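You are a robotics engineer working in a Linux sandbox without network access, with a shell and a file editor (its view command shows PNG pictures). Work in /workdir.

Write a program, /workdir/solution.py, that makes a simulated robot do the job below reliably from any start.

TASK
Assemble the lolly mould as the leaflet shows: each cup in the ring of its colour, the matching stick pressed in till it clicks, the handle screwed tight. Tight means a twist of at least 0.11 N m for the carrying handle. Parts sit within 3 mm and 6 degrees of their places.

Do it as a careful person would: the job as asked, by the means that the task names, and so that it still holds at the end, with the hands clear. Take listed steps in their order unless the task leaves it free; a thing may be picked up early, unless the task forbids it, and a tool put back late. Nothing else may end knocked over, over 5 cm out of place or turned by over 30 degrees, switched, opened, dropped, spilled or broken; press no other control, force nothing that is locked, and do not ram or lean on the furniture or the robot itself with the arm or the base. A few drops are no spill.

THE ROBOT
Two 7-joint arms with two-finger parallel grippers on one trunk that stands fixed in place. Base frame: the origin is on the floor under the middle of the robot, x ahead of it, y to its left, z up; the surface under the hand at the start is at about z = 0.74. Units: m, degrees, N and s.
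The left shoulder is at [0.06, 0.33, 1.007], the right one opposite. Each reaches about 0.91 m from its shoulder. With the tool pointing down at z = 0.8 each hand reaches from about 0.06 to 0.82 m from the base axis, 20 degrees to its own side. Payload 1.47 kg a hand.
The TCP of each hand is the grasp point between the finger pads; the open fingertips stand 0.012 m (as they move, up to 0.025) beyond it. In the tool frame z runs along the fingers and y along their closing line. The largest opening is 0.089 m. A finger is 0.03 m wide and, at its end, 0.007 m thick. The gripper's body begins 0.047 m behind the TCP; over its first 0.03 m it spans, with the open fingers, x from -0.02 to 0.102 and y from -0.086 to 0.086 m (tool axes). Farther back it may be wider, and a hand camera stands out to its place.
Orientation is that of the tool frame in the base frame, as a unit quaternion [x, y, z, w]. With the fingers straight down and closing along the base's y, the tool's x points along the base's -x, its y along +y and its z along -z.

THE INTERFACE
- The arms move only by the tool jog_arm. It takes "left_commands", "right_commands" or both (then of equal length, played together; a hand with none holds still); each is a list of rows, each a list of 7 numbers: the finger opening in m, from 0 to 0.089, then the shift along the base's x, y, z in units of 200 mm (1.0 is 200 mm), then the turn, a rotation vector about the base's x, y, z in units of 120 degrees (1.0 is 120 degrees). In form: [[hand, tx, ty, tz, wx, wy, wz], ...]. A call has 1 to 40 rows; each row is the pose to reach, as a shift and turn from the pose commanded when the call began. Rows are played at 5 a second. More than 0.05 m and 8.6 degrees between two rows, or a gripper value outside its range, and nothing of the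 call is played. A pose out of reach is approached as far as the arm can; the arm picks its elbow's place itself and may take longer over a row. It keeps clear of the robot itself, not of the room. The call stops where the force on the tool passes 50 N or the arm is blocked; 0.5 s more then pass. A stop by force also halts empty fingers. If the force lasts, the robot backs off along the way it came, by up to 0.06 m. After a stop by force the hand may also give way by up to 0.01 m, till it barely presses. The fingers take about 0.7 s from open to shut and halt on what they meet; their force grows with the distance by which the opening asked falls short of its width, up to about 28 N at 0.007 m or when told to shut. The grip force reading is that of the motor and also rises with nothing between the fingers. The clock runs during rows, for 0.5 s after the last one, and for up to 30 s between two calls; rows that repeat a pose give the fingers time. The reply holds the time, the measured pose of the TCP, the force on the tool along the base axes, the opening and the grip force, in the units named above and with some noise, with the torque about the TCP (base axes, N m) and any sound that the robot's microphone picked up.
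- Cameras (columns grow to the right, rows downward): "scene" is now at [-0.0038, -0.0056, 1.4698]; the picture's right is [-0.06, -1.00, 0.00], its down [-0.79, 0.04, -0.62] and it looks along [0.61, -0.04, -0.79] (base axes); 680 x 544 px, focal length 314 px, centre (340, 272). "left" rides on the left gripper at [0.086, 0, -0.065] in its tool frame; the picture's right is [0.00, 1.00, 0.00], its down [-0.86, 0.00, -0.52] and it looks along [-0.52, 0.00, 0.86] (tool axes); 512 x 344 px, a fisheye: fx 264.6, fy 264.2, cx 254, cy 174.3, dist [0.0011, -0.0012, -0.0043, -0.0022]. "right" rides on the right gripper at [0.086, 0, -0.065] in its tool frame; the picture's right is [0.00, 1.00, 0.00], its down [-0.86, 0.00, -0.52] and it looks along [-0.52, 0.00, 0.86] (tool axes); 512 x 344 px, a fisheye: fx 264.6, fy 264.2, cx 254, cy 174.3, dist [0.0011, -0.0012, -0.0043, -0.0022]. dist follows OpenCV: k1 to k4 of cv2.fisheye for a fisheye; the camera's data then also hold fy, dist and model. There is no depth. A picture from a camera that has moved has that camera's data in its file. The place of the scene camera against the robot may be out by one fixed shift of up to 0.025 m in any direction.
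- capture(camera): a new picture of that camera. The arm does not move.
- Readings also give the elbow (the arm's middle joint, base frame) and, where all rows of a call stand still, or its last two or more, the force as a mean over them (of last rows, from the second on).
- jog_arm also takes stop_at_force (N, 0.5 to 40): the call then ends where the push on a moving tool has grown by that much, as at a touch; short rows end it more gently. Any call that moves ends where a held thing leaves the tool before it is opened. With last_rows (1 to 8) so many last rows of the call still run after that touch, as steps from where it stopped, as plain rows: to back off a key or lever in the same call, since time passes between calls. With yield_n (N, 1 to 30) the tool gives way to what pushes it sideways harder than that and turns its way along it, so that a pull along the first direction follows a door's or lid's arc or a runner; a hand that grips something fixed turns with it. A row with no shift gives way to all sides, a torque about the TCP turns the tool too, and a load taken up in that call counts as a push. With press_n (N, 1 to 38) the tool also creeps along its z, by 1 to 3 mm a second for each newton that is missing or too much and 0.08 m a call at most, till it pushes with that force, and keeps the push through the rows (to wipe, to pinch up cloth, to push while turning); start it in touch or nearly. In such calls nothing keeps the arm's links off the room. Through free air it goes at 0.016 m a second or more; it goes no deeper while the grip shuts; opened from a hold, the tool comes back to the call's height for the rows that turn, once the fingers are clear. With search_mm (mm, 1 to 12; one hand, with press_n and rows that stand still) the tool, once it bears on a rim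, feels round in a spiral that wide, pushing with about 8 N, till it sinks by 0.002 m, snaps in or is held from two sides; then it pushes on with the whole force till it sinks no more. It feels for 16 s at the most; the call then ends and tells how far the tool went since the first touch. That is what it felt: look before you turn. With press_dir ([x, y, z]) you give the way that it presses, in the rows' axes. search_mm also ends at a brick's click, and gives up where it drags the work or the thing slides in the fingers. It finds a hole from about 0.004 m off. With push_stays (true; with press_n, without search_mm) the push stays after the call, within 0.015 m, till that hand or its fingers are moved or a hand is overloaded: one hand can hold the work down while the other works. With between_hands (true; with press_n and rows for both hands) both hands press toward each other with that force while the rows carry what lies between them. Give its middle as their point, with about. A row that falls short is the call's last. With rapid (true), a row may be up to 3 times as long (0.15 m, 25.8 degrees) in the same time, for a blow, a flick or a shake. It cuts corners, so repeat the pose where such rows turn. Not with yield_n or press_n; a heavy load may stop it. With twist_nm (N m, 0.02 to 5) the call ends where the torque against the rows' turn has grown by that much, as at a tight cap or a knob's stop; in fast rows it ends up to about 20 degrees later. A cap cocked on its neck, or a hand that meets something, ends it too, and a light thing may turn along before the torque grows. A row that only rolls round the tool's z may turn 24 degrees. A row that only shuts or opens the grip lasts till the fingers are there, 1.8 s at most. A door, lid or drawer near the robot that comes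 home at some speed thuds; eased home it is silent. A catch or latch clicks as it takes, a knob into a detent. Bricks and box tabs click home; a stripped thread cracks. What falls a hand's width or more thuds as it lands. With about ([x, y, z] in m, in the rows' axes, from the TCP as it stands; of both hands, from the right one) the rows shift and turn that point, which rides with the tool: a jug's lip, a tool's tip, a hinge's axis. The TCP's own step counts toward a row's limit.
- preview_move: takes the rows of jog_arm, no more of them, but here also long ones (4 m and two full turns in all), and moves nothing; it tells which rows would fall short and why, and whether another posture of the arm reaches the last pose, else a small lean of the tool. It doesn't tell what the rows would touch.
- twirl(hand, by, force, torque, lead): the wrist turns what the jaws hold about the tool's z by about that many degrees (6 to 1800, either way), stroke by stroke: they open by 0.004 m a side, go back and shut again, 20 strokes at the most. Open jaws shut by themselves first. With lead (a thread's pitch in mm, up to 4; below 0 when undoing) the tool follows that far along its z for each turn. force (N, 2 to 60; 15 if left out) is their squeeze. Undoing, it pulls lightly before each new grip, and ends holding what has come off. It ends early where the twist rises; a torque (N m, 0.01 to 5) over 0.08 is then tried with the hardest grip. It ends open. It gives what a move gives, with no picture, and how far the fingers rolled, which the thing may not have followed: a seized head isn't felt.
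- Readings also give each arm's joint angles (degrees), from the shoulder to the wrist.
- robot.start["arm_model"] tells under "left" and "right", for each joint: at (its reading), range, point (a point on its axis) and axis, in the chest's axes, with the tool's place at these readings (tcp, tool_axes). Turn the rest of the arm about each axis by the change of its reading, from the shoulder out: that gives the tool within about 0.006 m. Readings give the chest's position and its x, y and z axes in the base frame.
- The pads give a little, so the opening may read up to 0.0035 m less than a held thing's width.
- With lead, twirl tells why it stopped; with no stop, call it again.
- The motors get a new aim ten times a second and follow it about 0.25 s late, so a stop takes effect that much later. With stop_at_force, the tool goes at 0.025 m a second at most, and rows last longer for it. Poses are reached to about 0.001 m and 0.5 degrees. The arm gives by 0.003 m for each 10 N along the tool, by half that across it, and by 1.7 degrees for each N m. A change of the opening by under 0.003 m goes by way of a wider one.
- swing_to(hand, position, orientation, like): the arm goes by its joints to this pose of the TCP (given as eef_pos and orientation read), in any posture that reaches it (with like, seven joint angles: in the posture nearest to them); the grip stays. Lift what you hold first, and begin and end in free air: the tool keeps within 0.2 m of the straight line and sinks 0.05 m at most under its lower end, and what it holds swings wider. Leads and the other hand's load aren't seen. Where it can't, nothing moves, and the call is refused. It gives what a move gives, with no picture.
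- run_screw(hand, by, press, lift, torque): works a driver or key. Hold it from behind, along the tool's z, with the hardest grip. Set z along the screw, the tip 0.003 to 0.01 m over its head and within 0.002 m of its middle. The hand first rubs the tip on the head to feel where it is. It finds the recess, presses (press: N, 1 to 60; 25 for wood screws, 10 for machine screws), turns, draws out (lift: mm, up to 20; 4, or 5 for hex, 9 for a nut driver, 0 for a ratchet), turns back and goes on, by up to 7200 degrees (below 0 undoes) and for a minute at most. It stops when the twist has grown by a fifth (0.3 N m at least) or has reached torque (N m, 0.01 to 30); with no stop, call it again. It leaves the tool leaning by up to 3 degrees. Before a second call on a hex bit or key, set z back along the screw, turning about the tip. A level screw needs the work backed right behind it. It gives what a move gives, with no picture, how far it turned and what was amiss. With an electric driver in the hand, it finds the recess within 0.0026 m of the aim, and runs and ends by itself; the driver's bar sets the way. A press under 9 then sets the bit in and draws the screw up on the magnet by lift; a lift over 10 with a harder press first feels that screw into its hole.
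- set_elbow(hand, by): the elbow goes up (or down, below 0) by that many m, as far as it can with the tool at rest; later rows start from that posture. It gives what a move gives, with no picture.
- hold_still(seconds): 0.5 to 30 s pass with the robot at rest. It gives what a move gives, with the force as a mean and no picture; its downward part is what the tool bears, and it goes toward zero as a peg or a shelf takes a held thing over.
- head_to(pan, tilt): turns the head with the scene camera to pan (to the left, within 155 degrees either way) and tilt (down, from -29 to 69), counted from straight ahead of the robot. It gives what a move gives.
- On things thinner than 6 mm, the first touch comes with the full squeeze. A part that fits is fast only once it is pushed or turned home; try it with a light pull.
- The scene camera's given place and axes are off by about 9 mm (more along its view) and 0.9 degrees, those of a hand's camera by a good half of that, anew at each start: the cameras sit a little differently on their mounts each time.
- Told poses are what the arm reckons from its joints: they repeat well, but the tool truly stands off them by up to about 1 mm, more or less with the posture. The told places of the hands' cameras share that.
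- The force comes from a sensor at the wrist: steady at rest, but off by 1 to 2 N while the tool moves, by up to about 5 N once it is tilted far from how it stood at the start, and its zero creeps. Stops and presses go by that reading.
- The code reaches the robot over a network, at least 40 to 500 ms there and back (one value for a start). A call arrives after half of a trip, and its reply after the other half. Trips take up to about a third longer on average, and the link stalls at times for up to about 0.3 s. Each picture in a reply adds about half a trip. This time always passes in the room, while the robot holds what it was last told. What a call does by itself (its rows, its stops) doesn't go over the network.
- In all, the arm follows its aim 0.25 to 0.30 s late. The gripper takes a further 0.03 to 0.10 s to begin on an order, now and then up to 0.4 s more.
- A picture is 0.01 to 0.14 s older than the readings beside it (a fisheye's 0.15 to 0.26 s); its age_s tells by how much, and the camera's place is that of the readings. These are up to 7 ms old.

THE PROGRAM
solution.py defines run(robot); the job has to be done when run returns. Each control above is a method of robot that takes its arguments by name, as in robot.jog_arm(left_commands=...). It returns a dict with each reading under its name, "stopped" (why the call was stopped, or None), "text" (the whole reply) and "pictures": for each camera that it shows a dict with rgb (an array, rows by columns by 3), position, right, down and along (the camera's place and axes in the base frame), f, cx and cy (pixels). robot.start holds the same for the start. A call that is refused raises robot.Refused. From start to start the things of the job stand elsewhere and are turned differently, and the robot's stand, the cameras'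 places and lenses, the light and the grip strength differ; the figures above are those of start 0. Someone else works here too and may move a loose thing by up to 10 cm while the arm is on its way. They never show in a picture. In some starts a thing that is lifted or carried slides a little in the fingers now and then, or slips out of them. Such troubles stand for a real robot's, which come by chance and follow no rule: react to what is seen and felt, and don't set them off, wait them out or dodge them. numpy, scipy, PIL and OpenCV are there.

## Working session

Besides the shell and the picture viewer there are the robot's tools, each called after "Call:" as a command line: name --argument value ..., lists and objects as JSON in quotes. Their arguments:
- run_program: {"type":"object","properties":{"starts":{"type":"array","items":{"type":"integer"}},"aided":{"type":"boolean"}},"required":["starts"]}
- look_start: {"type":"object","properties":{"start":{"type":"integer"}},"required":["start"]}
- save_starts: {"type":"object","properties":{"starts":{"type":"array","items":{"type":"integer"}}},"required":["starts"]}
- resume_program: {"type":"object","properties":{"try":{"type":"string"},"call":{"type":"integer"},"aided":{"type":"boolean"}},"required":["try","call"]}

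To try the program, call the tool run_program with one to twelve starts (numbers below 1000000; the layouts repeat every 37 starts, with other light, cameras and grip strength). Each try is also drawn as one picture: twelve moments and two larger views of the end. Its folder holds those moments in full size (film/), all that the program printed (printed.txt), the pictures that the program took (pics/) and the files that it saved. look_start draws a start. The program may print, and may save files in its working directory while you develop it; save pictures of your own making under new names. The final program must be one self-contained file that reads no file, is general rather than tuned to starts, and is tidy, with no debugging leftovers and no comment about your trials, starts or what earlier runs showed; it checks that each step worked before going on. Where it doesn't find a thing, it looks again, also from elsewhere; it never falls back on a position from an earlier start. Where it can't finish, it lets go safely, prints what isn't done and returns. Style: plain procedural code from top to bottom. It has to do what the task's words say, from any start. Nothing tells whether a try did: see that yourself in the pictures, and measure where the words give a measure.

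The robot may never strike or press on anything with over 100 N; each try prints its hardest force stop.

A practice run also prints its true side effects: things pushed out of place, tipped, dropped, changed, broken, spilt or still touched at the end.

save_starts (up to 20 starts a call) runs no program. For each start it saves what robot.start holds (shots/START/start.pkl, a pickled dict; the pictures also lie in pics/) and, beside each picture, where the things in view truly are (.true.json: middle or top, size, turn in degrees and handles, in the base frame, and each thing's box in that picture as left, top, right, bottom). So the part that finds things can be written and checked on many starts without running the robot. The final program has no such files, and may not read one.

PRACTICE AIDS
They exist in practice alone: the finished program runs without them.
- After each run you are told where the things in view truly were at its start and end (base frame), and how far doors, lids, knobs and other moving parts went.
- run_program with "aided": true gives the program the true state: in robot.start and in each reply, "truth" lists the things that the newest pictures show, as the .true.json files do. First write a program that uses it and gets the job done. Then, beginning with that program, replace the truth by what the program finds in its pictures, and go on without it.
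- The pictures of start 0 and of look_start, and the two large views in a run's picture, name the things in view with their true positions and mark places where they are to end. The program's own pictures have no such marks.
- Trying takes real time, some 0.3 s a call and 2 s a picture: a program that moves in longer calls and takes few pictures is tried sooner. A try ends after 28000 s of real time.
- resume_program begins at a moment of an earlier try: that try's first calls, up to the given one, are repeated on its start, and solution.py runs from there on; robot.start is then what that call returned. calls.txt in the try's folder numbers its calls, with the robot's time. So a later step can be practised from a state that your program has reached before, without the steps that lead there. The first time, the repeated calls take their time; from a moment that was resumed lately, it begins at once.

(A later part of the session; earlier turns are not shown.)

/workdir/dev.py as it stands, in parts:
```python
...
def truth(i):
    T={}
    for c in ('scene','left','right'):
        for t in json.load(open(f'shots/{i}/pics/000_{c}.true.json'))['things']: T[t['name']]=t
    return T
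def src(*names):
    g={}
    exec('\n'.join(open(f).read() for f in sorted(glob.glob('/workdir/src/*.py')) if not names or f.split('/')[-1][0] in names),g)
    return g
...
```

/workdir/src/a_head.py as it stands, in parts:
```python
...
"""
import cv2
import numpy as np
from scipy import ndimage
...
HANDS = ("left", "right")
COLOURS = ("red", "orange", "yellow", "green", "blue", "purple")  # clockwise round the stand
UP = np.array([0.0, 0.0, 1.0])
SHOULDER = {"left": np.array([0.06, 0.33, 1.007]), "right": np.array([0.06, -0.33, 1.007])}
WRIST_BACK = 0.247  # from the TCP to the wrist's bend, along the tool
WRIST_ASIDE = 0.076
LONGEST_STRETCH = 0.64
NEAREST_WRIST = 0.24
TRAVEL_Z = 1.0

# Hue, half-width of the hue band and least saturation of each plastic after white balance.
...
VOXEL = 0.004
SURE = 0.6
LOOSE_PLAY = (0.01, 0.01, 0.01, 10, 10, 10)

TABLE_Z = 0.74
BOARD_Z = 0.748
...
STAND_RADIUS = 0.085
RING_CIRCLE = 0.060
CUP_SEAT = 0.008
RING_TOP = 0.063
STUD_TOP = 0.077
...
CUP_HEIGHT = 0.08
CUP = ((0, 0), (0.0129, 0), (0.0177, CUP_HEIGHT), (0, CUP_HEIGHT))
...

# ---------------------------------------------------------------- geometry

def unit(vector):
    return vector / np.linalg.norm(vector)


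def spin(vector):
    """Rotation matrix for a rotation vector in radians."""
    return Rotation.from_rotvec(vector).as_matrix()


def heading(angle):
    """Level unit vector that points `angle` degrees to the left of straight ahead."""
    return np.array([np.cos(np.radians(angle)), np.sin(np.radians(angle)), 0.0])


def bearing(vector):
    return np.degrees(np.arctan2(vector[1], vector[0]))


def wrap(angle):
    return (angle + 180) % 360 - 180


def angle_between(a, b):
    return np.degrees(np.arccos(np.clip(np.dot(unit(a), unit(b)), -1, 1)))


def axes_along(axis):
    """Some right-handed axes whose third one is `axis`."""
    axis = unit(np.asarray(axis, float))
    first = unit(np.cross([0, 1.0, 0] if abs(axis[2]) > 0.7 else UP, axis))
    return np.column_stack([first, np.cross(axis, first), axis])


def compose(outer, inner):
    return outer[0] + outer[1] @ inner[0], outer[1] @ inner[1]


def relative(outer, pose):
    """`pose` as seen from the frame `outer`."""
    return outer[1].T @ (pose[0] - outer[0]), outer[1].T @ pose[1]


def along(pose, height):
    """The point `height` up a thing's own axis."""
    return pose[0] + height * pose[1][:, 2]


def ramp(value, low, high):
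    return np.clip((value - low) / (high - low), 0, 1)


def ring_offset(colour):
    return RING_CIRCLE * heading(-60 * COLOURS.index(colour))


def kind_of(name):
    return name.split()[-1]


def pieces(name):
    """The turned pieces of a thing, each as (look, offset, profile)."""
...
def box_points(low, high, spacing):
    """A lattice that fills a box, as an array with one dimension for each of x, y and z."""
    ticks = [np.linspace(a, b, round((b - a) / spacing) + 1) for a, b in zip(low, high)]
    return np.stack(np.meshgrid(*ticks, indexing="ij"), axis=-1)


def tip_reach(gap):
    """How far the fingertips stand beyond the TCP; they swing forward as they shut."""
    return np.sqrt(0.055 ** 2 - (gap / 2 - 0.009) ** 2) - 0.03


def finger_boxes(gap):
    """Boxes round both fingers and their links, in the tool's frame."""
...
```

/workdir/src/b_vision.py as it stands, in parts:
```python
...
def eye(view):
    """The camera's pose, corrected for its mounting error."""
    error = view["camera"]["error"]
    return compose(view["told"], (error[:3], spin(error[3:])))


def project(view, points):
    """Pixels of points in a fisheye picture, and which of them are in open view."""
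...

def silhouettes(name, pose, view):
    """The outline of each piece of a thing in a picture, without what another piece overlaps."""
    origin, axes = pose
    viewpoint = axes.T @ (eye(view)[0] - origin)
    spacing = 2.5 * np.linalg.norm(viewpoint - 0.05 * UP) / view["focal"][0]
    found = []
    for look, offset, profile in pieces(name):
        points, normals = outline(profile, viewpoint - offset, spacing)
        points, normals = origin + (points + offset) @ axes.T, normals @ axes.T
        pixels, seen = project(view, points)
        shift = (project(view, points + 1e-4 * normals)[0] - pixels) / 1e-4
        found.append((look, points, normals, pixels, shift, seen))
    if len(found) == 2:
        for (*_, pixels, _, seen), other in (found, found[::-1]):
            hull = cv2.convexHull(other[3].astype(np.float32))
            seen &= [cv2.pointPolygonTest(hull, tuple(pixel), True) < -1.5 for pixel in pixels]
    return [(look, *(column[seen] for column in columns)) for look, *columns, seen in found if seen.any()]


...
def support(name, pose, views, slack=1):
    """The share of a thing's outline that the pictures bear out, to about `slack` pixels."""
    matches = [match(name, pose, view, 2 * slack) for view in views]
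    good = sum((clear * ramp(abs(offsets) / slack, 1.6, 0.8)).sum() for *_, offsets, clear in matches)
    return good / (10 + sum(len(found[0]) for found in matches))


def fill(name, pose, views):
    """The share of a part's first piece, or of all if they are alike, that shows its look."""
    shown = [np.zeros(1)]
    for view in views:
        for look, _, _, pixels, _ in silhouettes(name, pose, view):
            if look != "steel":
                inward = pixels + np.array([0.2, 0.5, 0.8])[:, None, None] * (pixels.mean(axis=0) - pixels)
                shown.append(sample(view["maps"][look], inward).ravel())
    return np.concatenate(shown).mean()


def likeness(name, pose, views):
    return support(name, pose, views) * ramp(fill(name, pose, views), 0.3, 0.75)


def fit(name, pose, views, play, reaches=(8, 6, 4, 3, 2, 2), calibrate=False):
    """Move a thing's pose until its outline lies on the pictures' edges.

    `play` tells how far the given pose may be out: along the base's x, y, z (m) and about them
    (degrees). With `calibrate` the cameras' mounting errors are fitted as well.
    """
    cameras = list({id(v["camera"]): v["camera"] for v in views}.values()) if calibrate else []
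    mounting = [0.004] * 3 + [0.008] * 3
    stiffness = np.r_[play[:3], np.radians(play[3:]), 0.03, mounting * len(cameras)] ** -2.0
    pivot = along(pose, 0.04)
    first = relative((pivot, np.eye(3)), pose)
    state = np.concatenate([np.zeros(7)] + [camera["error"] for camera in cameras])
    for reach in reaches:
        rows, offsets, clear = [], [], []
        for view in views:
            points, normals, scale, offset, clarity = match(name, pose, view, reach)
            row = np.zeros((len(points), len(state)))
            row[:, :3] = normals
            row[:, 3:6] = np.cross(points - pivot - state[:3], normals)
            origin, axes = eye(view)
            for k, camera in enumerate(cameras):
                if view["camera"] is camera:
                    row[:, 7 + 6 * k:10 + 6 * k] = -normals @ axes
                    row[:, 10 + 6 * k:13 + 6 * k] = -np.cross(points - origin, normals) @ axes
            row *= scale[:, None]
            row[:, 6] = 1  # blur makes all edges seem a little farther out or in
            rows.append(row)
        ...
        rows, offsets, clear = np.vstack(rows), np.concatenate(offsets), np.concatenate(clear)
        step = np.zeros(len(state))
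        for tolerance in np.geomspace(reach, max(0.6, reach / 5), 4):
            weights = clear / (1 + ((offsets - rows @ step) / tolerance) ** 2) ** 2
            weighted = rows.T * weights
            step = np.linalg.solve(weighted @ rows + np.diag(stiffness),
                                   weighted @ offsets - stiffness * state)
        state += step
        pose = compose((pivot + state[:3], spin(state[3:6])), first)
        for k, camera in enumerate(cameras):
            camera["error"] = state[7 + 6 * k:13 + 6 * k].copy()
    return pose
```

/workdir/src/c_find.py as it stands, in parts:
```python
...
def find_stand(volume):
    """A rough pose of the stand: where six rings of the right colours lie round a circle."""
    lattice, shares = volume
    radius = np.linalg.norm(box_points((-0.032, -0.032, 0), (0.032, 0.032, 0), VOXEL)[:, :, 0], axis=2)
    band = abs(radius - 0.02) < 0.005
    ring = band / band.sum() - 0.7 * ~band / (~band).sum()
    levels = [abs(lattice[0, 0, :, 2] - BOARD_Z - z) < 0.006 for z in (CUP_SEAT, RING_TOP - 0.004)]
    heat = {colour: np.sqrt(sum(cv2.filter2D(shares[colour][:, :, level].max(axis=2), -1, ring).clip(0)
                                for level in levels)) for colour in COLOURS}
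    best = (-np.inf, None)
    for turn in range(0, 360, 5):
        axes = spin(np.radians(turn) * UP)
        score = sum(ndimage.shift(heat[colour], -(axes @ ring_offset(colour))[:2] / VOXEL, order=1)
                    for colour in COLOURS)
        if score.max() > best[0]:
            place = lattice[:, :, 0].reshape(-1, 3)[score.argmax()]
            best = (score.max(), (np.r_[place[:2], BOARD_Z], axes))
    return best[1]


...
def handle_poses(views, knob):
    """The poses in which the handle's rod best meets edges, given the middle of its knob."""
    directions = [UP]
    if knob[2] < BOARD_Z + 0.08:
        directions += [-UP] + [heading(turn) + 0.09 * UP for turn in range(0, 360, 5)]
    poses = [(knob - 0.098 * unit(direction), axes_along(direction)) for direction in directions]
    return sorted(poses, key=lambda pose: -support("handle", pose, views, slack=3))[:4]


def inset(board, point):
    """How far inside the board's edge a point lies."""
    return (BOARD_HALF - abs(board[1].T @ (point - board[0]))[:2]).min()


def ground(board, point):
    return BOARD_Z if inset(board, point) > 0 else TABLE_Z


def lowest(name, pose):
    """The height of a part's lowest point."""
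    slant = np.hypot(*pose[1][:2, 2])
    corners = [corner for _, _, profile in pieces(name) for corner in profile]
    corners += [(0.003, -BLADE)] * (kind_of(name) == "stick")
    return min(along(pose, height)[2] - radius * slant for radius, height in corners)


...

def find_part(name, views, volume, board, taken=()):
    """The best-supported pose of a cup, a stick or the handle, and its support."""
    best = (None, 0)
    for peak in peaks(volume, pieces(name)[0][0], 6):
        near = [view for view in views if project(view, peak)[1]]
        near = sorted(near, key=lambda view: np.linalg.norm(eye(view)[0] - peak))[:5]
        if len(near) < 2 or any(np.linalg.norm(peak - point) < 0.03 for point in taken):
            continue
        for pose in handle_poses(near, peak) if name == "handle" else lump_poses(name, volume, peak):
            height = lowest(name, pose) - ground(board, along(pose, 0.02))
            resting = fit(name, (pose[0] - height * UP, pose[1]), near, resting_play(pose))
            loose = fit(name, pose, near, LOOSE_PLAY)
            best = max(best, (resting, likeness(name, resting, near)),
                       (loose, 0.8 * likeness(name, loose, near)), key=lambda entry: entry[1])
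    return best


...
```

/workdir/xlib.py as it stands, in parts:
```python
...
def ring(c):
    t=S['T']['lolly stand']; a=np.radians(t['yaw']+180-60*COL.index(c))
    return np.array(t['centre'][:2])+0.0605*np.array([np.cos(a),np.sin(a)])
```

```bash
cd /workdir
python - <<'E'
import re
s=open('src/b_vision.py').read()
a=s.index('def silhouettes(')
t=s[a:]
t=t.replace('(name, pose','(shape, pose').replace('in pieces(name):','in shape:')
t=t.replace('''        shift = (project(view, points + 1e-4''','''        if profile is CUP and axes[2, 2] > 0.9:
            seen &= points[:, 2] > BOARD_Z + 0.022  # the foot of a standing cup mirrors the ground
        shift = (project(view, points + 1e-4''')
t=t.replace('def fit(shape, pose, views, play, reaches=(8, 6, 4, 3, 2, 2), calibrate=False):','def fit(shape, pose, views, play, frame=np.eye(3), reaches=(8, 6, 4, 3, 2, 2), calibrate=False):')
t=t.replace("along the base's x, y, z (m) and about them\n    (degrees).","along the axes `frame` (m) and about them\n    (degrees).")
t=t.replace('''            row[:, :3] = normals
            row[:, 3:6] = np.cross(points - pivot - state[:3], normals)''','''            row[:, :3] = normals @ frame
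            row[:, 3:6] = np.cross(points - pivot - frame @ state[:3], normals) @ frame''')
t=t.replace("compose((pivot + state[:3], spin(state[3:6])), first)","compose((pivot + frame @ state[:3], spin(frame @ state[3:6])), first)")
t=t.replace('"""The share of a part\'s first piece, or of all if they are alike, that shows its look."""','"""The share of a part\'s inside that shows its look."""')
open('src/b_vision.py','w').write(s[:a]+t)
s=open('src/c_find.py').read()
s=s.replace('support("handle", pose','support(pieces("handle"), pose')
a=s.index('def find_part'); t=s[a:]
t=t.replace('    best = (None, 0)\n','    shape, best = pieces(name), (None, 0)\n').replace('pieces(name)[0][0]','shape[0][0]').replace('fit(name,','fit(shape,').replace('likeness(name,','likeness(shape,')
s=s[:a]+t
s=s.replace("abs(lattice[0, 0, :, 2] - BOARD_Z - z) < 0.006 for z in (CUP_SEAT, RING_TOP - 0.004)","abs(lattice[0, 0, :, 2] - BOARD_Z - z) < 0.008 for z in (CUP_SEAT - 0.002, RING_TOP - 0.006)")
open('src/c_find.py','w').write(s)
s=open('src/a_head.py').read()
s=s.replace("SURE = 0.6\n","FOUND = 0.4  # least likeness of a part that counts as seen\n")
s=s.replace('''TRAVEL_Z = 1.0
''','''UPPER_ARM = 0.298
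FOREARM = 0.351
FOREARM_DIP = 12.75  # between the forearm's axis and the line from elbow to wrist
EASY_POSTURE = [0, -15, 0, 118, 0, 77, 0]
WIDEST_TURN = 135
STEEPEST_LEAN = 56
WIDE_OPEN = 0.089
BODY_BOXES = (((0.02, -0.025, -0.1), (0.102, 0.025, -0.047)),
              ((-0.04, -0.055, -0.13), (0.04, 0.055, -0.077)),
              ((-0.07, -0.05, -0.25), (0.05, 0.05, -0.13)))
TRAVEL_Z = 1.0
''')
s=s.replace('''

# ---------------------------------------------------------------- geometry''','''
# Heights over the stand's foot: of a part's origin when it is home, and when it is about to enter.
HOME = {"cup": CUP_SEAT, "stick": 0.083, "handle": 0.068}
ENTRY = {"cup": RING_TOP, "stick": CUP_SEAT + CUP_HEIGHT, "handle": STUD_TOP}

# Gripping: a thing's width, the height on it that fingertips reach down to while it stands,
# the height on it that is gripped while it lies, and the tilt at which it lies.
WIDTH = {"cup": 0.0354, "stick": 0.0154, "handle": 0.0296, "stand": 0.008}
TIPS = {"cup": 0.058, "stick": 0.012, "handle": 0.083, "stand": 0.065}
HOLD = {"cup": 0.068, "stick": 0.041, "handle": 0.102}
LYING_TILT = {"cup": 86.6, "stick": 71, "handle": 85}
ROOM_TO_GRASP = 0.016
ROOM_TO_LET_GO = 0.009

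# Heights and radii of the discs that stand in for a part as an obstacle.
DISCS = {"cup": [(height, 0.013 + height / 16) for height in (0.008, 0.026, 0.044, 0.062, 0.08)],
         "stick": [(-0.048, 0.005), (-0.03, 0.005), (0.009, 0.021), (0.035, 0.008), (0.051, 0.008)],
         "handle": [(height, 0.008) for height in np.arange(0.004, 0.09, 0.012)] + [(0.094, 0.015), (0.108, 0.015)]}

CUPS = [colour + " cup" for colour in COLOURS]
STICKS = [colour + " stick" for colour in COLOURS]
TIGHT = 0.22  # N m, twice what the task asks


class Setback(Exception):
    """A step went otherwise than planned; the robot looks again and plans anew."""


# ---------------------------------------------------------------- geometry''')
open('src/a_head.py','w').write(s)
E
cat > src/d_motion.py <<'E'
# ---------------------------------------------------------------- moving the hands
# A stance is (x, y, z, swing, lean): the TCP, the bearing of the hand's camera side, and how far
# the fingers point that way instead of straight down. The closing line is always level.

def tool_pose(stance):
    out, lean = heading(stance[3]), np.radians(stance[4])
    x = np.cos(lean) * out + np.sin(lean) * UP
    z = np.sin(lean) * out - np.cos(lean) * UP
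    return np.array(stance[:3], float), np.column_stack([x, np.cross(z, x), z])


def hand_pose(job, hand):
    readings = job["readings"]
    return (np.array(readings[hand + "_eef_pos"], float),
            Rotation.from_quat(readings[hand + "_orientation"]).as_matrix())


def outward(hand, point):
    """Bearing of a point from that hand's shoulder; the last joint is mid-range at this swing."""
    return bearing(point[:3] - SHOULDER[hand])


def hand_stance(job, hand):
    point, axes = hand_pose(job, hand)
    joints = job["readings"][hand + "_joint angles"]
    roll = joints[6] + joints[4] * np.cos(np.radians(joints[5]))
    near = outward(hand, point) + roll * np.sign(SHOULDER[hand][1])
    swing = near + wrap(bearing(axes[:, 1]) + 90 - near)
    return np.r_[point, swing, np.degrees(np.arctan2(axes[2, 0], -axes[2, 2]))]


def at_height(stance, z):
    return np.r_[stance[:2], z, stance[3:]]


def raised(stance, by):
    return at_height(stance, stance[2] + by)


def arm_strain(hand, stance):
    """How awkward a stance is for the arm: 0 if easy, infinite if out of reach.

    The arm must be neither stretched nor folded up, and its wrist must stay bent the usual way,
    since it locks where the tool comes into line with the forearm.
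    """
    point, axes = tool_pose(stance)
    tool = axes[:, 2]
    wrist = point - WRIST_BACK * tool - SHOULDER[hand]
    ahead = heading(bearing(wrist))
    wrist = wrist - WRIST_ASIDE * unit(ahead - (ahead @ tool) * tool)
    stretch = np.linalg.norm(wrist)
    turn = abs(stance[3] - outward(hand, point))
    if (stretch > LONGEST_STRETCH or np.hypot(*wrist[:2]) < NEAREST_WRIST
            or turn > WIDEST_TURN + 5 or abs(stance[4]) > STEEPEST_LEAN):
        return np.inf
    at_wrist = np.arccos((FOREARM ** 2 + stretch ** 2 - UPPER_ARM ** 2) / (2 * FOREARM * stretch))
    slope = np.arcsin(wrist[2] / stretch) - at_wrist - np.radians(FOREARM_DIP)
    ahead = heading(bearing(wrist))
    bend = angle_between(tool, np.cos(slope) * ahead + np.sin(slope) * UP)
    twist = abs(bearing([tool @ (np.sin(slope) * ahead - np.cos(slope) * UP), tool @ np.cross(UP, ahead)]))
    if bend < 10 or twist > 135:
        return np.inf
    return (ramp(stretch, LONGEST_STRETCH - 0.03, LONGEST_STRETCH) + 2 * ramp(bend, 30, 10)
            + 2 * ramp(twist, 70, 135) + (turn / WIDEST_TURN) ** 4)


def strain(hand, stance):
    """The arm's strain at a stance and on the way straight down to it."""
    return max(arm_strain(hand, stance), arm_strain(hand, at_height(stance, TRAVEL_Z)))


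def call(job, control, **arguments):
    reply = control(**arguments)
    job["readings"].update(reply)
    return reply


def rows_to(job, hand, stances):
    point, axes = hand_pose(job, hand)
    return [[job["opening"][hand], *(goal[0] - point) / 0.2,
             *Rotation.from_matrix(goal[1] @ axes.T).as_rotvec(degrees=True) / 120]
            for goal in map(tool_pose, stances)]


def path(start, stops, step, turn=7.8):
    """Stances, one for each row, along straight lines from `start` through the stops."""
    stances = []
    for stop in stops:
        change = stop - start
        count = int(max(np.linalg.norm(change[:3]) / step, np.hypot(*change[3:]) / turn)) + 1
        stances += [start + change * (k + 1) / count for k in range(count)]
        start = stop
    return stances


def move(job, routes, step=0.04, rest=0, **limits):
    """Take hands through their stops. Returns the last reply, with the texts of all calls."""
    paths = {hand: path(hand_stance(job, hand), stops, step) for hand, stops in routes.items()}
    length = max(map(len, paths.values())) + rest
    paths = {hand: way + way[-1:] * (length - len(way)) for hand, way in paths.items()}
    text = ""
    for rows in np.array_split(range(length), 1 + length // 22):
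        commands = {hand + "_commands": rows_to(job, hand, [way[k] for k in rows])
                    for hand, way in paths.items()}
        reply = call(job, job["robot"].jog_arm, **commands, **limits)
        text += reply["text"]
        if reply["stopped"] or any(misses(job, hand, way[rows[-1]]) for hand, way in paths.items()):
            break
    return {**reply, "text": text}


def misses(job, hand, stance):
    point, axes = relative(tool_pose(stance), hand_pose(job, hand))
    return np.linalg.norm(point) > 0.012 or Rotation.from_matrix(axes).magnitude() > np.radians(4)


def go(job, hand, stops, rest=3):
    """Move through free air and come to rest, as pictures lag behind the readings."""
    reply = move(job, {hand: stops}, rest=rest)
    if reply["stopped"] or misses(job, hand, stops[-1]):
        raise Setback(f"the {hand} hand didn't get there: {reply['stopped'] or 'out of reach'}")


def feel_down(job, hand, stance, step=0.005, force=5):
    """Go to a stance unless something is in the way. Returns the height left, and the reply."""
    reply = move(job, {hand: [stance]}, step=step, rest=1, stop_at_force=force)
    return hand_pose(job, hand)[0][2] - stance[2], reply


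def set_fingers(job, hand, opening):
    """Open or shut the fingers where they are, and return the gap that they reach."""
    job["opening"][hand] = opening
    reply = call(job, job["robot"].jog_arm, **{hand + "_commands": [[opening] + [0] * 6] * 2})
    return reply[hand + "_finger_gap"]


def over_the_top(start, stance):
    """The stops that lead from one stance to another by way of the travelling height."""
    return [at_height(end, TRAVEL_Z) for end in (start, stance) if end[2] < TRAVEL_Z - 0.005] + [stance]


def parked(hand):
    point = np.array([0.33, 0.6 * np.sign(SHOULDER[hand][1]), 1.05])
    return np.r_[point, outward(hand, point), 0]


def park(job, hand):
    """Take a hand to its own side, and unwind the arm there if its wrist has flipped."""
    stance = parked(hand)
    if misses(job, hand, stance):
        move(job, {hand: over_the_top(hand_stance(job, hand), stance)})
    if misses(job, hand, stance) or is_wound_up(job, hand):
        call(job, job["robot"].swing_to, hand=hand, position=list(stance[:3]), like=EASY_POSTURE,
             orientation=list(Rotation.from_matrix(tool_pose(stance)[1]).as_quat()))


def is_wound_up(job, hand):
    joints = job["readings"][hand + "_joint angles"]
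    return abs(joints[2]) > 100 or abs(joints[4]) > 140 or joints[5] < 0


def take_turn(job, hand):
    """Clear the way for one hand."""
    park(job, HANDS[1 - HANDS.index(hand)])
    if is_wound_up(job, hand):
        park(job, hand)


def travel(job, hand, stance):
    go(job, hand, over_the_top(hand_stance(job, hand), stance))


def can_visit(job, hand, stances):
    """Whether the arm, from its present posture, can go down to each of the stances in turn."""
    start = hand_stance(job, hand)
    stops = [stop for pair in zip([start, *stances], stances) for stop in over_the_top(*pair)]
    rows = rows_to(job, hand, path(start, stops, step=0.4, turn=40))
    reply = job["robot"].preview_move(**{hand + "_commands": rows})
    print("PREVIEW", {k: v for k, v in reply.items() if not k.startswith(("left", "right", "chest", "head"))})
    return "short" not in reply["text"]


E
cat > src/e_plan.py <<'E'
# ---------------------------------------------------------------- planning
# Obstacles are upright columns (x, y, radius, top), as the hand always comes straight down.

def home_pose(name, stand):
    """Where a part belongs."""
    offset = np.zeros(3) if name == "handle" else ring_offset(name.split()[0])
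    return compose(stand, (offset + HOME[kind_of(name)] * UP, np.eye(3)))


def columns(name, pose):
    if name == "stand":
        (x, y, z), rings = pose[0], [pose[0] + pose[1] @ ring_offset(colour) for colour in COLOURS]
        return ([(x, y, STAND_RADIUS, z + CUP_SEAT), (x, y, 0.04, z + RING_TOP), (x, y, 0.004, z + STUD_TOP)]
                + [(*ring[:2], 0.0234, ring[2] + RING_TOP) for ring in rings])
    slant = np.hypot(*pose[1][:2, 2])
    return [(*along(pose, height)[:2], radius, along(pose, height)[2] + radius * slant)
            for height, radius in DISCS[kind_of(name)]]


def fixture_columns(board, sticks):
    """The drying block under the sticks that stand in it, and the leaflet leaning behind the board."""
    block = [(*(pose[0] + ahead * board[1][:, 0])[:2], 0.042, pose[0][2])
             for pose in sticks if is_upright(pose) for ahead in (0, 0.05)]
    leaflet = [(*(board[0] + board[1] @ (0.225 + behind, aside, 0))[:2], 0.02, TABLE_Z + 0.04 + 2 * behind)
               for behind in np.arange(0, 0.11, 0.025) for aside in np.arange(0.04, 0.46, 0.025)]
    return block + leaflet


def obstacles(job, without):
    return np.array(job["fixtures"] + [column for name, pose in job["things"].items()
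                                       if name not in without for column in columns(name, pose)])


@functools.cache
def hand_points(gap):
    return np.vstack([box_points(*box, 0.008).reshape(-1, 3) for box in finger_boxes(gap)]
                     + [box_points(*box, 0.018).reshape(-1, 3) for box in BODY_BOXES])


def clearance(stance, gap, blockers):
    """The least distance between the hand and the columns; height counts fourfold."""
    origin, axes = tool_pose(stance)
    points = origin + hand_points(gap) @ axes.T
    if points[:, 2].min() < TABLE_Z:
        return -1
    near = blockers[np.hypot(*(blockers[:, :2] - origin[:2]).T) - blockers[:, 2] < 0.16]
    points = points[points[:, 2] < near[:, 3].max(initial=0) + 0.01]
    aside = np.hypot(points[:, :1] - near[:, 0], points[:, 1:2] - near[:, 1]) - near[:, 2]
    return np.maximum(aside, 4 * (points[:, 2:] - near[:, 3])).min(initial=1)


def stance_cost(hand, stance, gap, blockers):
    cost = strain(hand, stance) + abs(stance[4]) / 50
    if cost < np.inf:
        room = clearance(stance, gap, blockers)
        cost += 4 * ramp(room, 0.016, 0.002) ** 2 if room > 0.002 else np.inf
    return cost


def tip_drop(gap, lean):
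    """How far the lowest corner of a finger lies under the TCP."""
    return tip_reach(gap) * np.cos(np.radians(lean)) + 0.015 * abs(np.sin(np.radians(lean)))


def lowest_tcp(job, point, gap, lean):
    """The least height of the TCP at which the fingers stay off the table and the board."""
    floor = BOARD_Z if inset(job["board"], point) > -0.04 else TABLE_Z
    return floor + 0.002 + tip_drop(gap, lean)


def swings(hand, point):
    return outward(hand, point) + np.arange(-WIDEST_TURN, WIDEST_TURN + 1, 15)


def grasp_stance(job, name, pose, swing, lean):
    kind = kind_of(name)
    if is_upright(pose):
        point = along(pose, TIPS[kind] + tip_drop(WIDTH[kind], lean))
    else:
        point = along(pose, HOLD[kind] if pose[1][2, 2] > -0.7 else 0)
        point[2] = max(point[2], lowest_tcp(job, point, WIDTH[kind], lean))
    return np.r_[point, swing, lean]


def grasps(job, name, pose, hand):
    """Ways for a hand to grasp a thing, with the closing line across its axis."""
    if abs(pose[1][2, 2]) > 0.99:
        choices = [(swing, lean) for swing in swings(hand, pose[0]) for lean in (0, 12, 24, 36, 48)]
    else:
        out = outward(hand, pose[0])
        choices = [(out + wrap(bearing(pose[1][:, 2]) + flip - out), lean)
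                   for flip in (0, 180) for lean in range(-45, 56, 10)]
    return [grasp_stance(job, name, pose, swing, lean) for swing, lean in choices]


def place_stance(job, name, held, goal, swing):
    """The stance at which a held part is at its goal: (point, tilt toward the camera's side)."""
    point, tilt = goal
    lean = wrap(np.degrees(np.arctan2(held[1][0, 2], -held[1][2, 2])) - tilt)
    carried = compose(tool_pose((0, 0, 0, swing, lean)), held)
    if tilt == 0:
        return np.r_[point - carried[0], swing, lean]
    z = max(point[2] - lowest(name, carried), lowest_tcp(job, point, WIDTH[kind_of(name)], lean))
    return np.r_[(point - along(carried, 0.04))[:2], z, swing, lean]


def plans(job, name, pose, goals):
    """Ways to bring a part from a pose to one of the goals, cheapest first."""
    width, blockers = WIDTH[kind_of(name)], obstacles(job, [name])
    found = []
    for hand in HANDS:
        best_places = {}
        for grasp in grasps(job, name, pose, hand):
            cost = stance_cost(hand, grasp, width + ROOM_TO_GRASP, blockers)
            if cost == np.inf:
                continue
            key = grasp[4] if abs(pose[1][2, 2]) > 0.99 else tuple(grasp[3:])
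            if key not in best_places:
                best_places[key] = places(job, name, hand, relative(tool_pose(grasp), pose), goals, blockers)
            found += [{"cost": cost + more + abs(place[3] - grasp[3]) / 400, "name": name, "hand": hand,
                       "grasp": grasp, "place": place, "goal": goal}
                      for more, place, goal in best_places[key]]
    return sorted(found, key=lambda plan: plan["cost"])


def places(job, name, hand, held, goals, blockers):
    """The few cheapest stances in which a hand can set a held part down at one of the goals."""
    found = []
    for goal in goals:
        for swing in swings(hand, goal[0]):
            stance = place_stance(job, name, held, goal, swing)
            cost = stance_cost(hand, stance, WIDTH[kind_of(name)] + ROOM_TO_LET_GO, blockers)
            if goal[1] != 0:  # a lying part is easiest to stand up with its top toward the robot
                top = compose(tool_pose(stance), held)[1][:, 2]
                cost += 6 * ramp(abs(wrap(bearing(top) - 180)), 30, 120)
            if cost < np.inf:
                found.append((cost, stance, goal))
    return sorted(found, key=lambda entry: entry[0])[:3]


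def free_spots(job, name, radius):
    """A few level spots with room round them, within easy reach and well apart."""
    points = box_points((0.34, -0.3, 0), (0.64, 0.3, 0), 0.02).reshape(-1, 3)
    blockers = obstacles(job, [name])
    room = (np.hypot(points[:, :1] - blockers[:, 0], points[:, 1:2] - blockers[:, 1]) - blockers[:, 2]).min(axis=1)
    level = np.array([abs(inset(job["board"], point)) > radius + 0.012
                      and inset(job["board"], point) > -0.14 for point in points])
    merit = np.minimum(room, 0.12) - 0.15 * np.hypot(points[:, 0] - 0.48, points[:, 1])
    spots = []
    for k in np.argsort(-merit):
        if level[k] and room[k] > radius + 0.025 and all(np.hypot(*(points[k] - s)[:2]) > 0.09 for s in spots):
            spots.append(points[k] + ground(job["board"], points[k]) * UP)
    return spots[:5]


def plans_home(job, name, pose):
    found = plans(job, name, pose, [(home_pose(name, job["things"]["stand"])[0], 0)])
    if name == "handle":  # it can only be screwed on with the tool along its axis
        found = [plan for plan in found if abs(plan["place"][4]) < 3]
    return [{**plan, "home": True} for plan in found]


def plans_aside(job, name):
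    """Ways to stand a part up where it can be taken home from, or else to lay it down handier."""
    pose = job["things"][name]
    spots = [] if kind_of(name) == "stick" else free_spots(job, name, 0.015)
    standing = plans(job, name, pose, [(spot, 0) for spot in spots if plans_home(job, name, (spot, np.eye(3)))])
    tilt = LYING_TILT[kind_of(name)]
    lying = [] if is_upright(pose) else plans(
        job, name, pose, [(spot, sign * tilt) for spot in free_spots(job, name, 0.05) for sign in (-1, 1)])
    return [{**plan, "cost": plan["cost"] + detour, "home": False}
            for detour, found in ((5, standing), (12, lying)) for plan in found]


def choose_plan(job, names):
    """The cheapest plan for any of these parts that the arm can follow, or None."""
    found = [plan for name in names for plan in plans_home(job, name, job["things"][name])]
    if min((plan["cost"] for plan in found), default=np.inf) > 5:
        found += [plan for name in names for plan in plans_aside(job, name)]
    found.sort(key=lambda plan: plan["cost"] + job["setbacks"][plan["name"]])
    refused = []
    for plan in found:
        course = np.r_[100 * HANDS.index(plan["hand"]), plan["grasp"][3:], plan["place"][3:], 500 * plan["grasp"][:2]]
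        if len(refused) < 25 and all(abs(course - other).max() > 20 for other in refused):
            take_turn(job, plan["hand"])
            if can_visit(job, plan["hand"], [plan["grasp"], plan["place"]]):
                return plan
            refused.append(course)
    return None


def stand_spot(job):
    """The nearest spot to which the stand can be slid so that it stands firm and within reach.

    The hand on the side of the drying block must be able to hold the handle upright over it.
    """
    start = job["things"]["stand"][0]
    hand = min(HANDS, key=lambda hand: np.linalg.norm(SHOULDER[hand][:2] - job["fixtures"][0][:2]))
    blockers = obstacles(job, ["stand", *job["done"]])

    def room(point):
        return (np.hypot(*(blockers[:, :2] - point[:2]).T) - blockers[:, 2]).min() - STAND_RADIUS

    for shift in sorted(box_points((-0.16, -0.16, 0), (0.16, 0.16, 0), 0.01).reshape(-1, 3), key=np.linalg.norm):
        spot, spare = start + shift, 0.012 if shift.any() else 0
        over = np.r_[spot[:2] + spare * heading(outward(hand, spot))[:2], TRAVEL_Z, outward(hand, spot), 0]
        firm = not -STAND_RADIUS - spare < inset(job["board"], spot) < RING_CIRCLE + spare
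        if (firm and arm_strain(hand, over) < np.inf
                and all(room(start + share * shift) >= min(room(start), 0.008) for share in (0.25, 0.5, 0.75, 1))):
            return np.r_[spot[:2], ground(job["board"], spot)]
    return None


E
python - <<'E'
s=open('/workdir/src/a_head.py').read()
s=s.replace("import cv2\n","import functools\n\nimport cv2\n").replace("NEAREST_WRIST = 0.24","NEAREST_WRIST = 0.17")
open('/workdir/src/a_head.py','w').write(s)
E
cat > p1.py <<'E'
from dev import *
import time,sys,collections
globals().update(G:=src('a','b','c','d','e'))
np.set_printoptions(precision=3,suppress=True,linewidth=170)
TN={'stand':'lolly stand','handle':'carrying handle',**{f'{c} {k}':f'{c} lolly {k}' for c in COLOURS for k in('stick','cup')}}
MID={'stand':.0385,'cup':.04,'stick':0,'handle':.054}
G['take_turn']=lambda *a:0; G['can_visit']=lambda *a:True
BD={6:(.691,.02),7:(.691,-.03),11:(.692,.011),15:(.641,-.11),22:(.677,-.037)}
def jobfor(i):
    T=truth(i); th={}
    bc=np.array((T['white backdrop board']['centre'][:2] if 'white backdrop board' in T else BD[i]),float)
    board=(np.r_[bc,BOARD_Z],np.eye(3))
    for n,m in TN.items():
        if m not in T:
            if 'stick' in n:
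                o={'r':(.035,.032),'b':(-.025,.032),'y':(-.085,.032),'p':(.035,-.032),'g':(-.025,-.032),'o':(-.085,-.032)}[n[0]]; th[n]=(np.r_[bc+(-.005,-.225)+o,.81],np.eye(3))
            continue
        t=T[m]; c=np.array(t['centre']); A=spin(np.radians(t['yaw']+180)*UP)
        if t['tilt']>45:
            d=np.sign(c[0]-bc[0]); a=heading(t['yaw']+90); a*=np.sign(a[0])*d; A=axes_along(a+.07*UP)
        th[n]=(c-MID[kind_of(n)]*A[:,2],A)
    return dict(things=th,board=board,fixtures=fixture_columns(board,[th[s] for s in STICKS]),done=set(),setbacks=collections.Counter())
for i in map(int,sys.argv[1:]):
    job=jobfor(i); t0=time.time(); o=f'{i}:'; th=job['things']
    for grp in (CUPS,STICKS,['handle']):
        for _ in range(20):
            todo=[n for n in grp if n in th and n not in job['done']]
            if not todo: break
            s=stand_spot(job)
            if s is None: o+=' [nospot]'
            elif np.hypot(*(s-th['stand'][0])[:2])>.004:
                o+=f" [drag {((s-th['stand'][0])[:2]*100).round()}]"; th['stand']=(s,th['stand'][1])
                for n in job['done']: th[n]=home_pose(n,th['stand'])
            p=choose_plan(job,todo)
            if p is None: o+=f' FAIL{todo}'; break
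            n=p['name']; th[n]=compose(tool_pose(p['place']),relative(tool_pose(p['grasp']),th[n]))
            if p['home']: job['done'].add(n)
            if p['cost']>3 or not p['home']: o+=f" {n[0]}{kind_of(n)[0]}{p['hand'][0].upper()}{p['cost']:.1f}({p['grasp'][3]-outward(p['hand'],p['grasp']):.0f},{p['grasp'][4]:.0f}>{p['place'][3]-outward(p['hand'],p['place']):.0f},{p['place'][4]:.0f})"+('' if p['home'] else f"@{p['goal'][0][:2]}")
    print(o,f'{time.time()-t0:.0f}s',flush=True)
E
timeout 570 python p1.py 0 1 2 7 8 12 13 > /tmp/o1 2>&1 & timeout 570 python p1.py 9 14 17 18 19 21 23 > /tmp/o2 2>&1; wait; cat /tmp/o1 /tmp/o2
```

```text
0: 4s
1: [drag [-5. -2.]] pcL7.4(47,35>15,-51)@[0.44 0.22] rcL7.6(47,35>44,-51)@[0.48 0.16] hhR6.1(0,24>-45,24)@[0.48 0.16] 13s
2: [drag [6. 0.]] 5s
7: [drag [-7. -1.]] gcR7.0(-58,45>-89,-41)@[0.4 0.2] bcL7.5(43,35>15,-51)@[0.4  0.16] hhL7.8(32,35>-0,-51)@[0.4  0.16] 14s
8: ocL12.4(-18,-5>0,-4)@[0.5  0.16] ocR6.9(-72,35>-29,-52)@[ 0.4 -0.1] 8s
12: FAIL['yellow cup'] 5s
13: gcL3.9(-45,36>-15,36) bcR7.0(-60,35>-44,-51)@[0.4 0. ] hhR6.0(15,24>-30,24)@[0.6  0.04] 9s
9: [drag [-3. -3.]] pcR7.0(-56,35>44,-51)@[0.4 0. ] hhR7.4(-57,35>0,-51)@[ 0.38 -0.12] 11s
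14: [nospot] [nospot] [nospot] [nospot] [nospot] [nospot] rcR3.8(45,36>30,36) [nospot] [nospot] [nospot] [nospot] [nospot] [nospot] [nospot] FAIL['handle'] 5s
17: [drag [-8.  0.]] 5s
18: [drag [-4. -2.]] gcL3.7(-30,36>-15,36) FAIL['handle'] 4s
19: bcR17.2(-23,55>102,54)@[0.4  0.12] bcR7.0(-78,35>-0,-52)@[ 0.38 -0.18] hhR6.0(15,24>-30,24)@[0.52 0.18] 9s
21: [drag [-6. -3.]] hhR6.5(-30,36>-45,36)@[0.54 0.2 ] 6s
23: rcL7.0(59,35>15,-51)@[0.34 0.06] hhR7.9(-46,35>-29,-51)@[ 0.4 -0.1] 11s
```

```bash
cd /workdir; ls; wc -l src/*
```

```text
dev.py
e1.py
e2.py
e3.py
e4.py
f1.py
f2.py
m1.py
m2.py
m3.py
m4.py
mont.py
p1.py
pics
pr.sh
runs
shots
solution.py
src
start0
tab.py
v
xlib.py
  182 src/a_head.py
  229 src/b_vision.py
  154 src/c_find.py
  182 src/d_motion.py
  213 src/e_plan.py
  960 total
```

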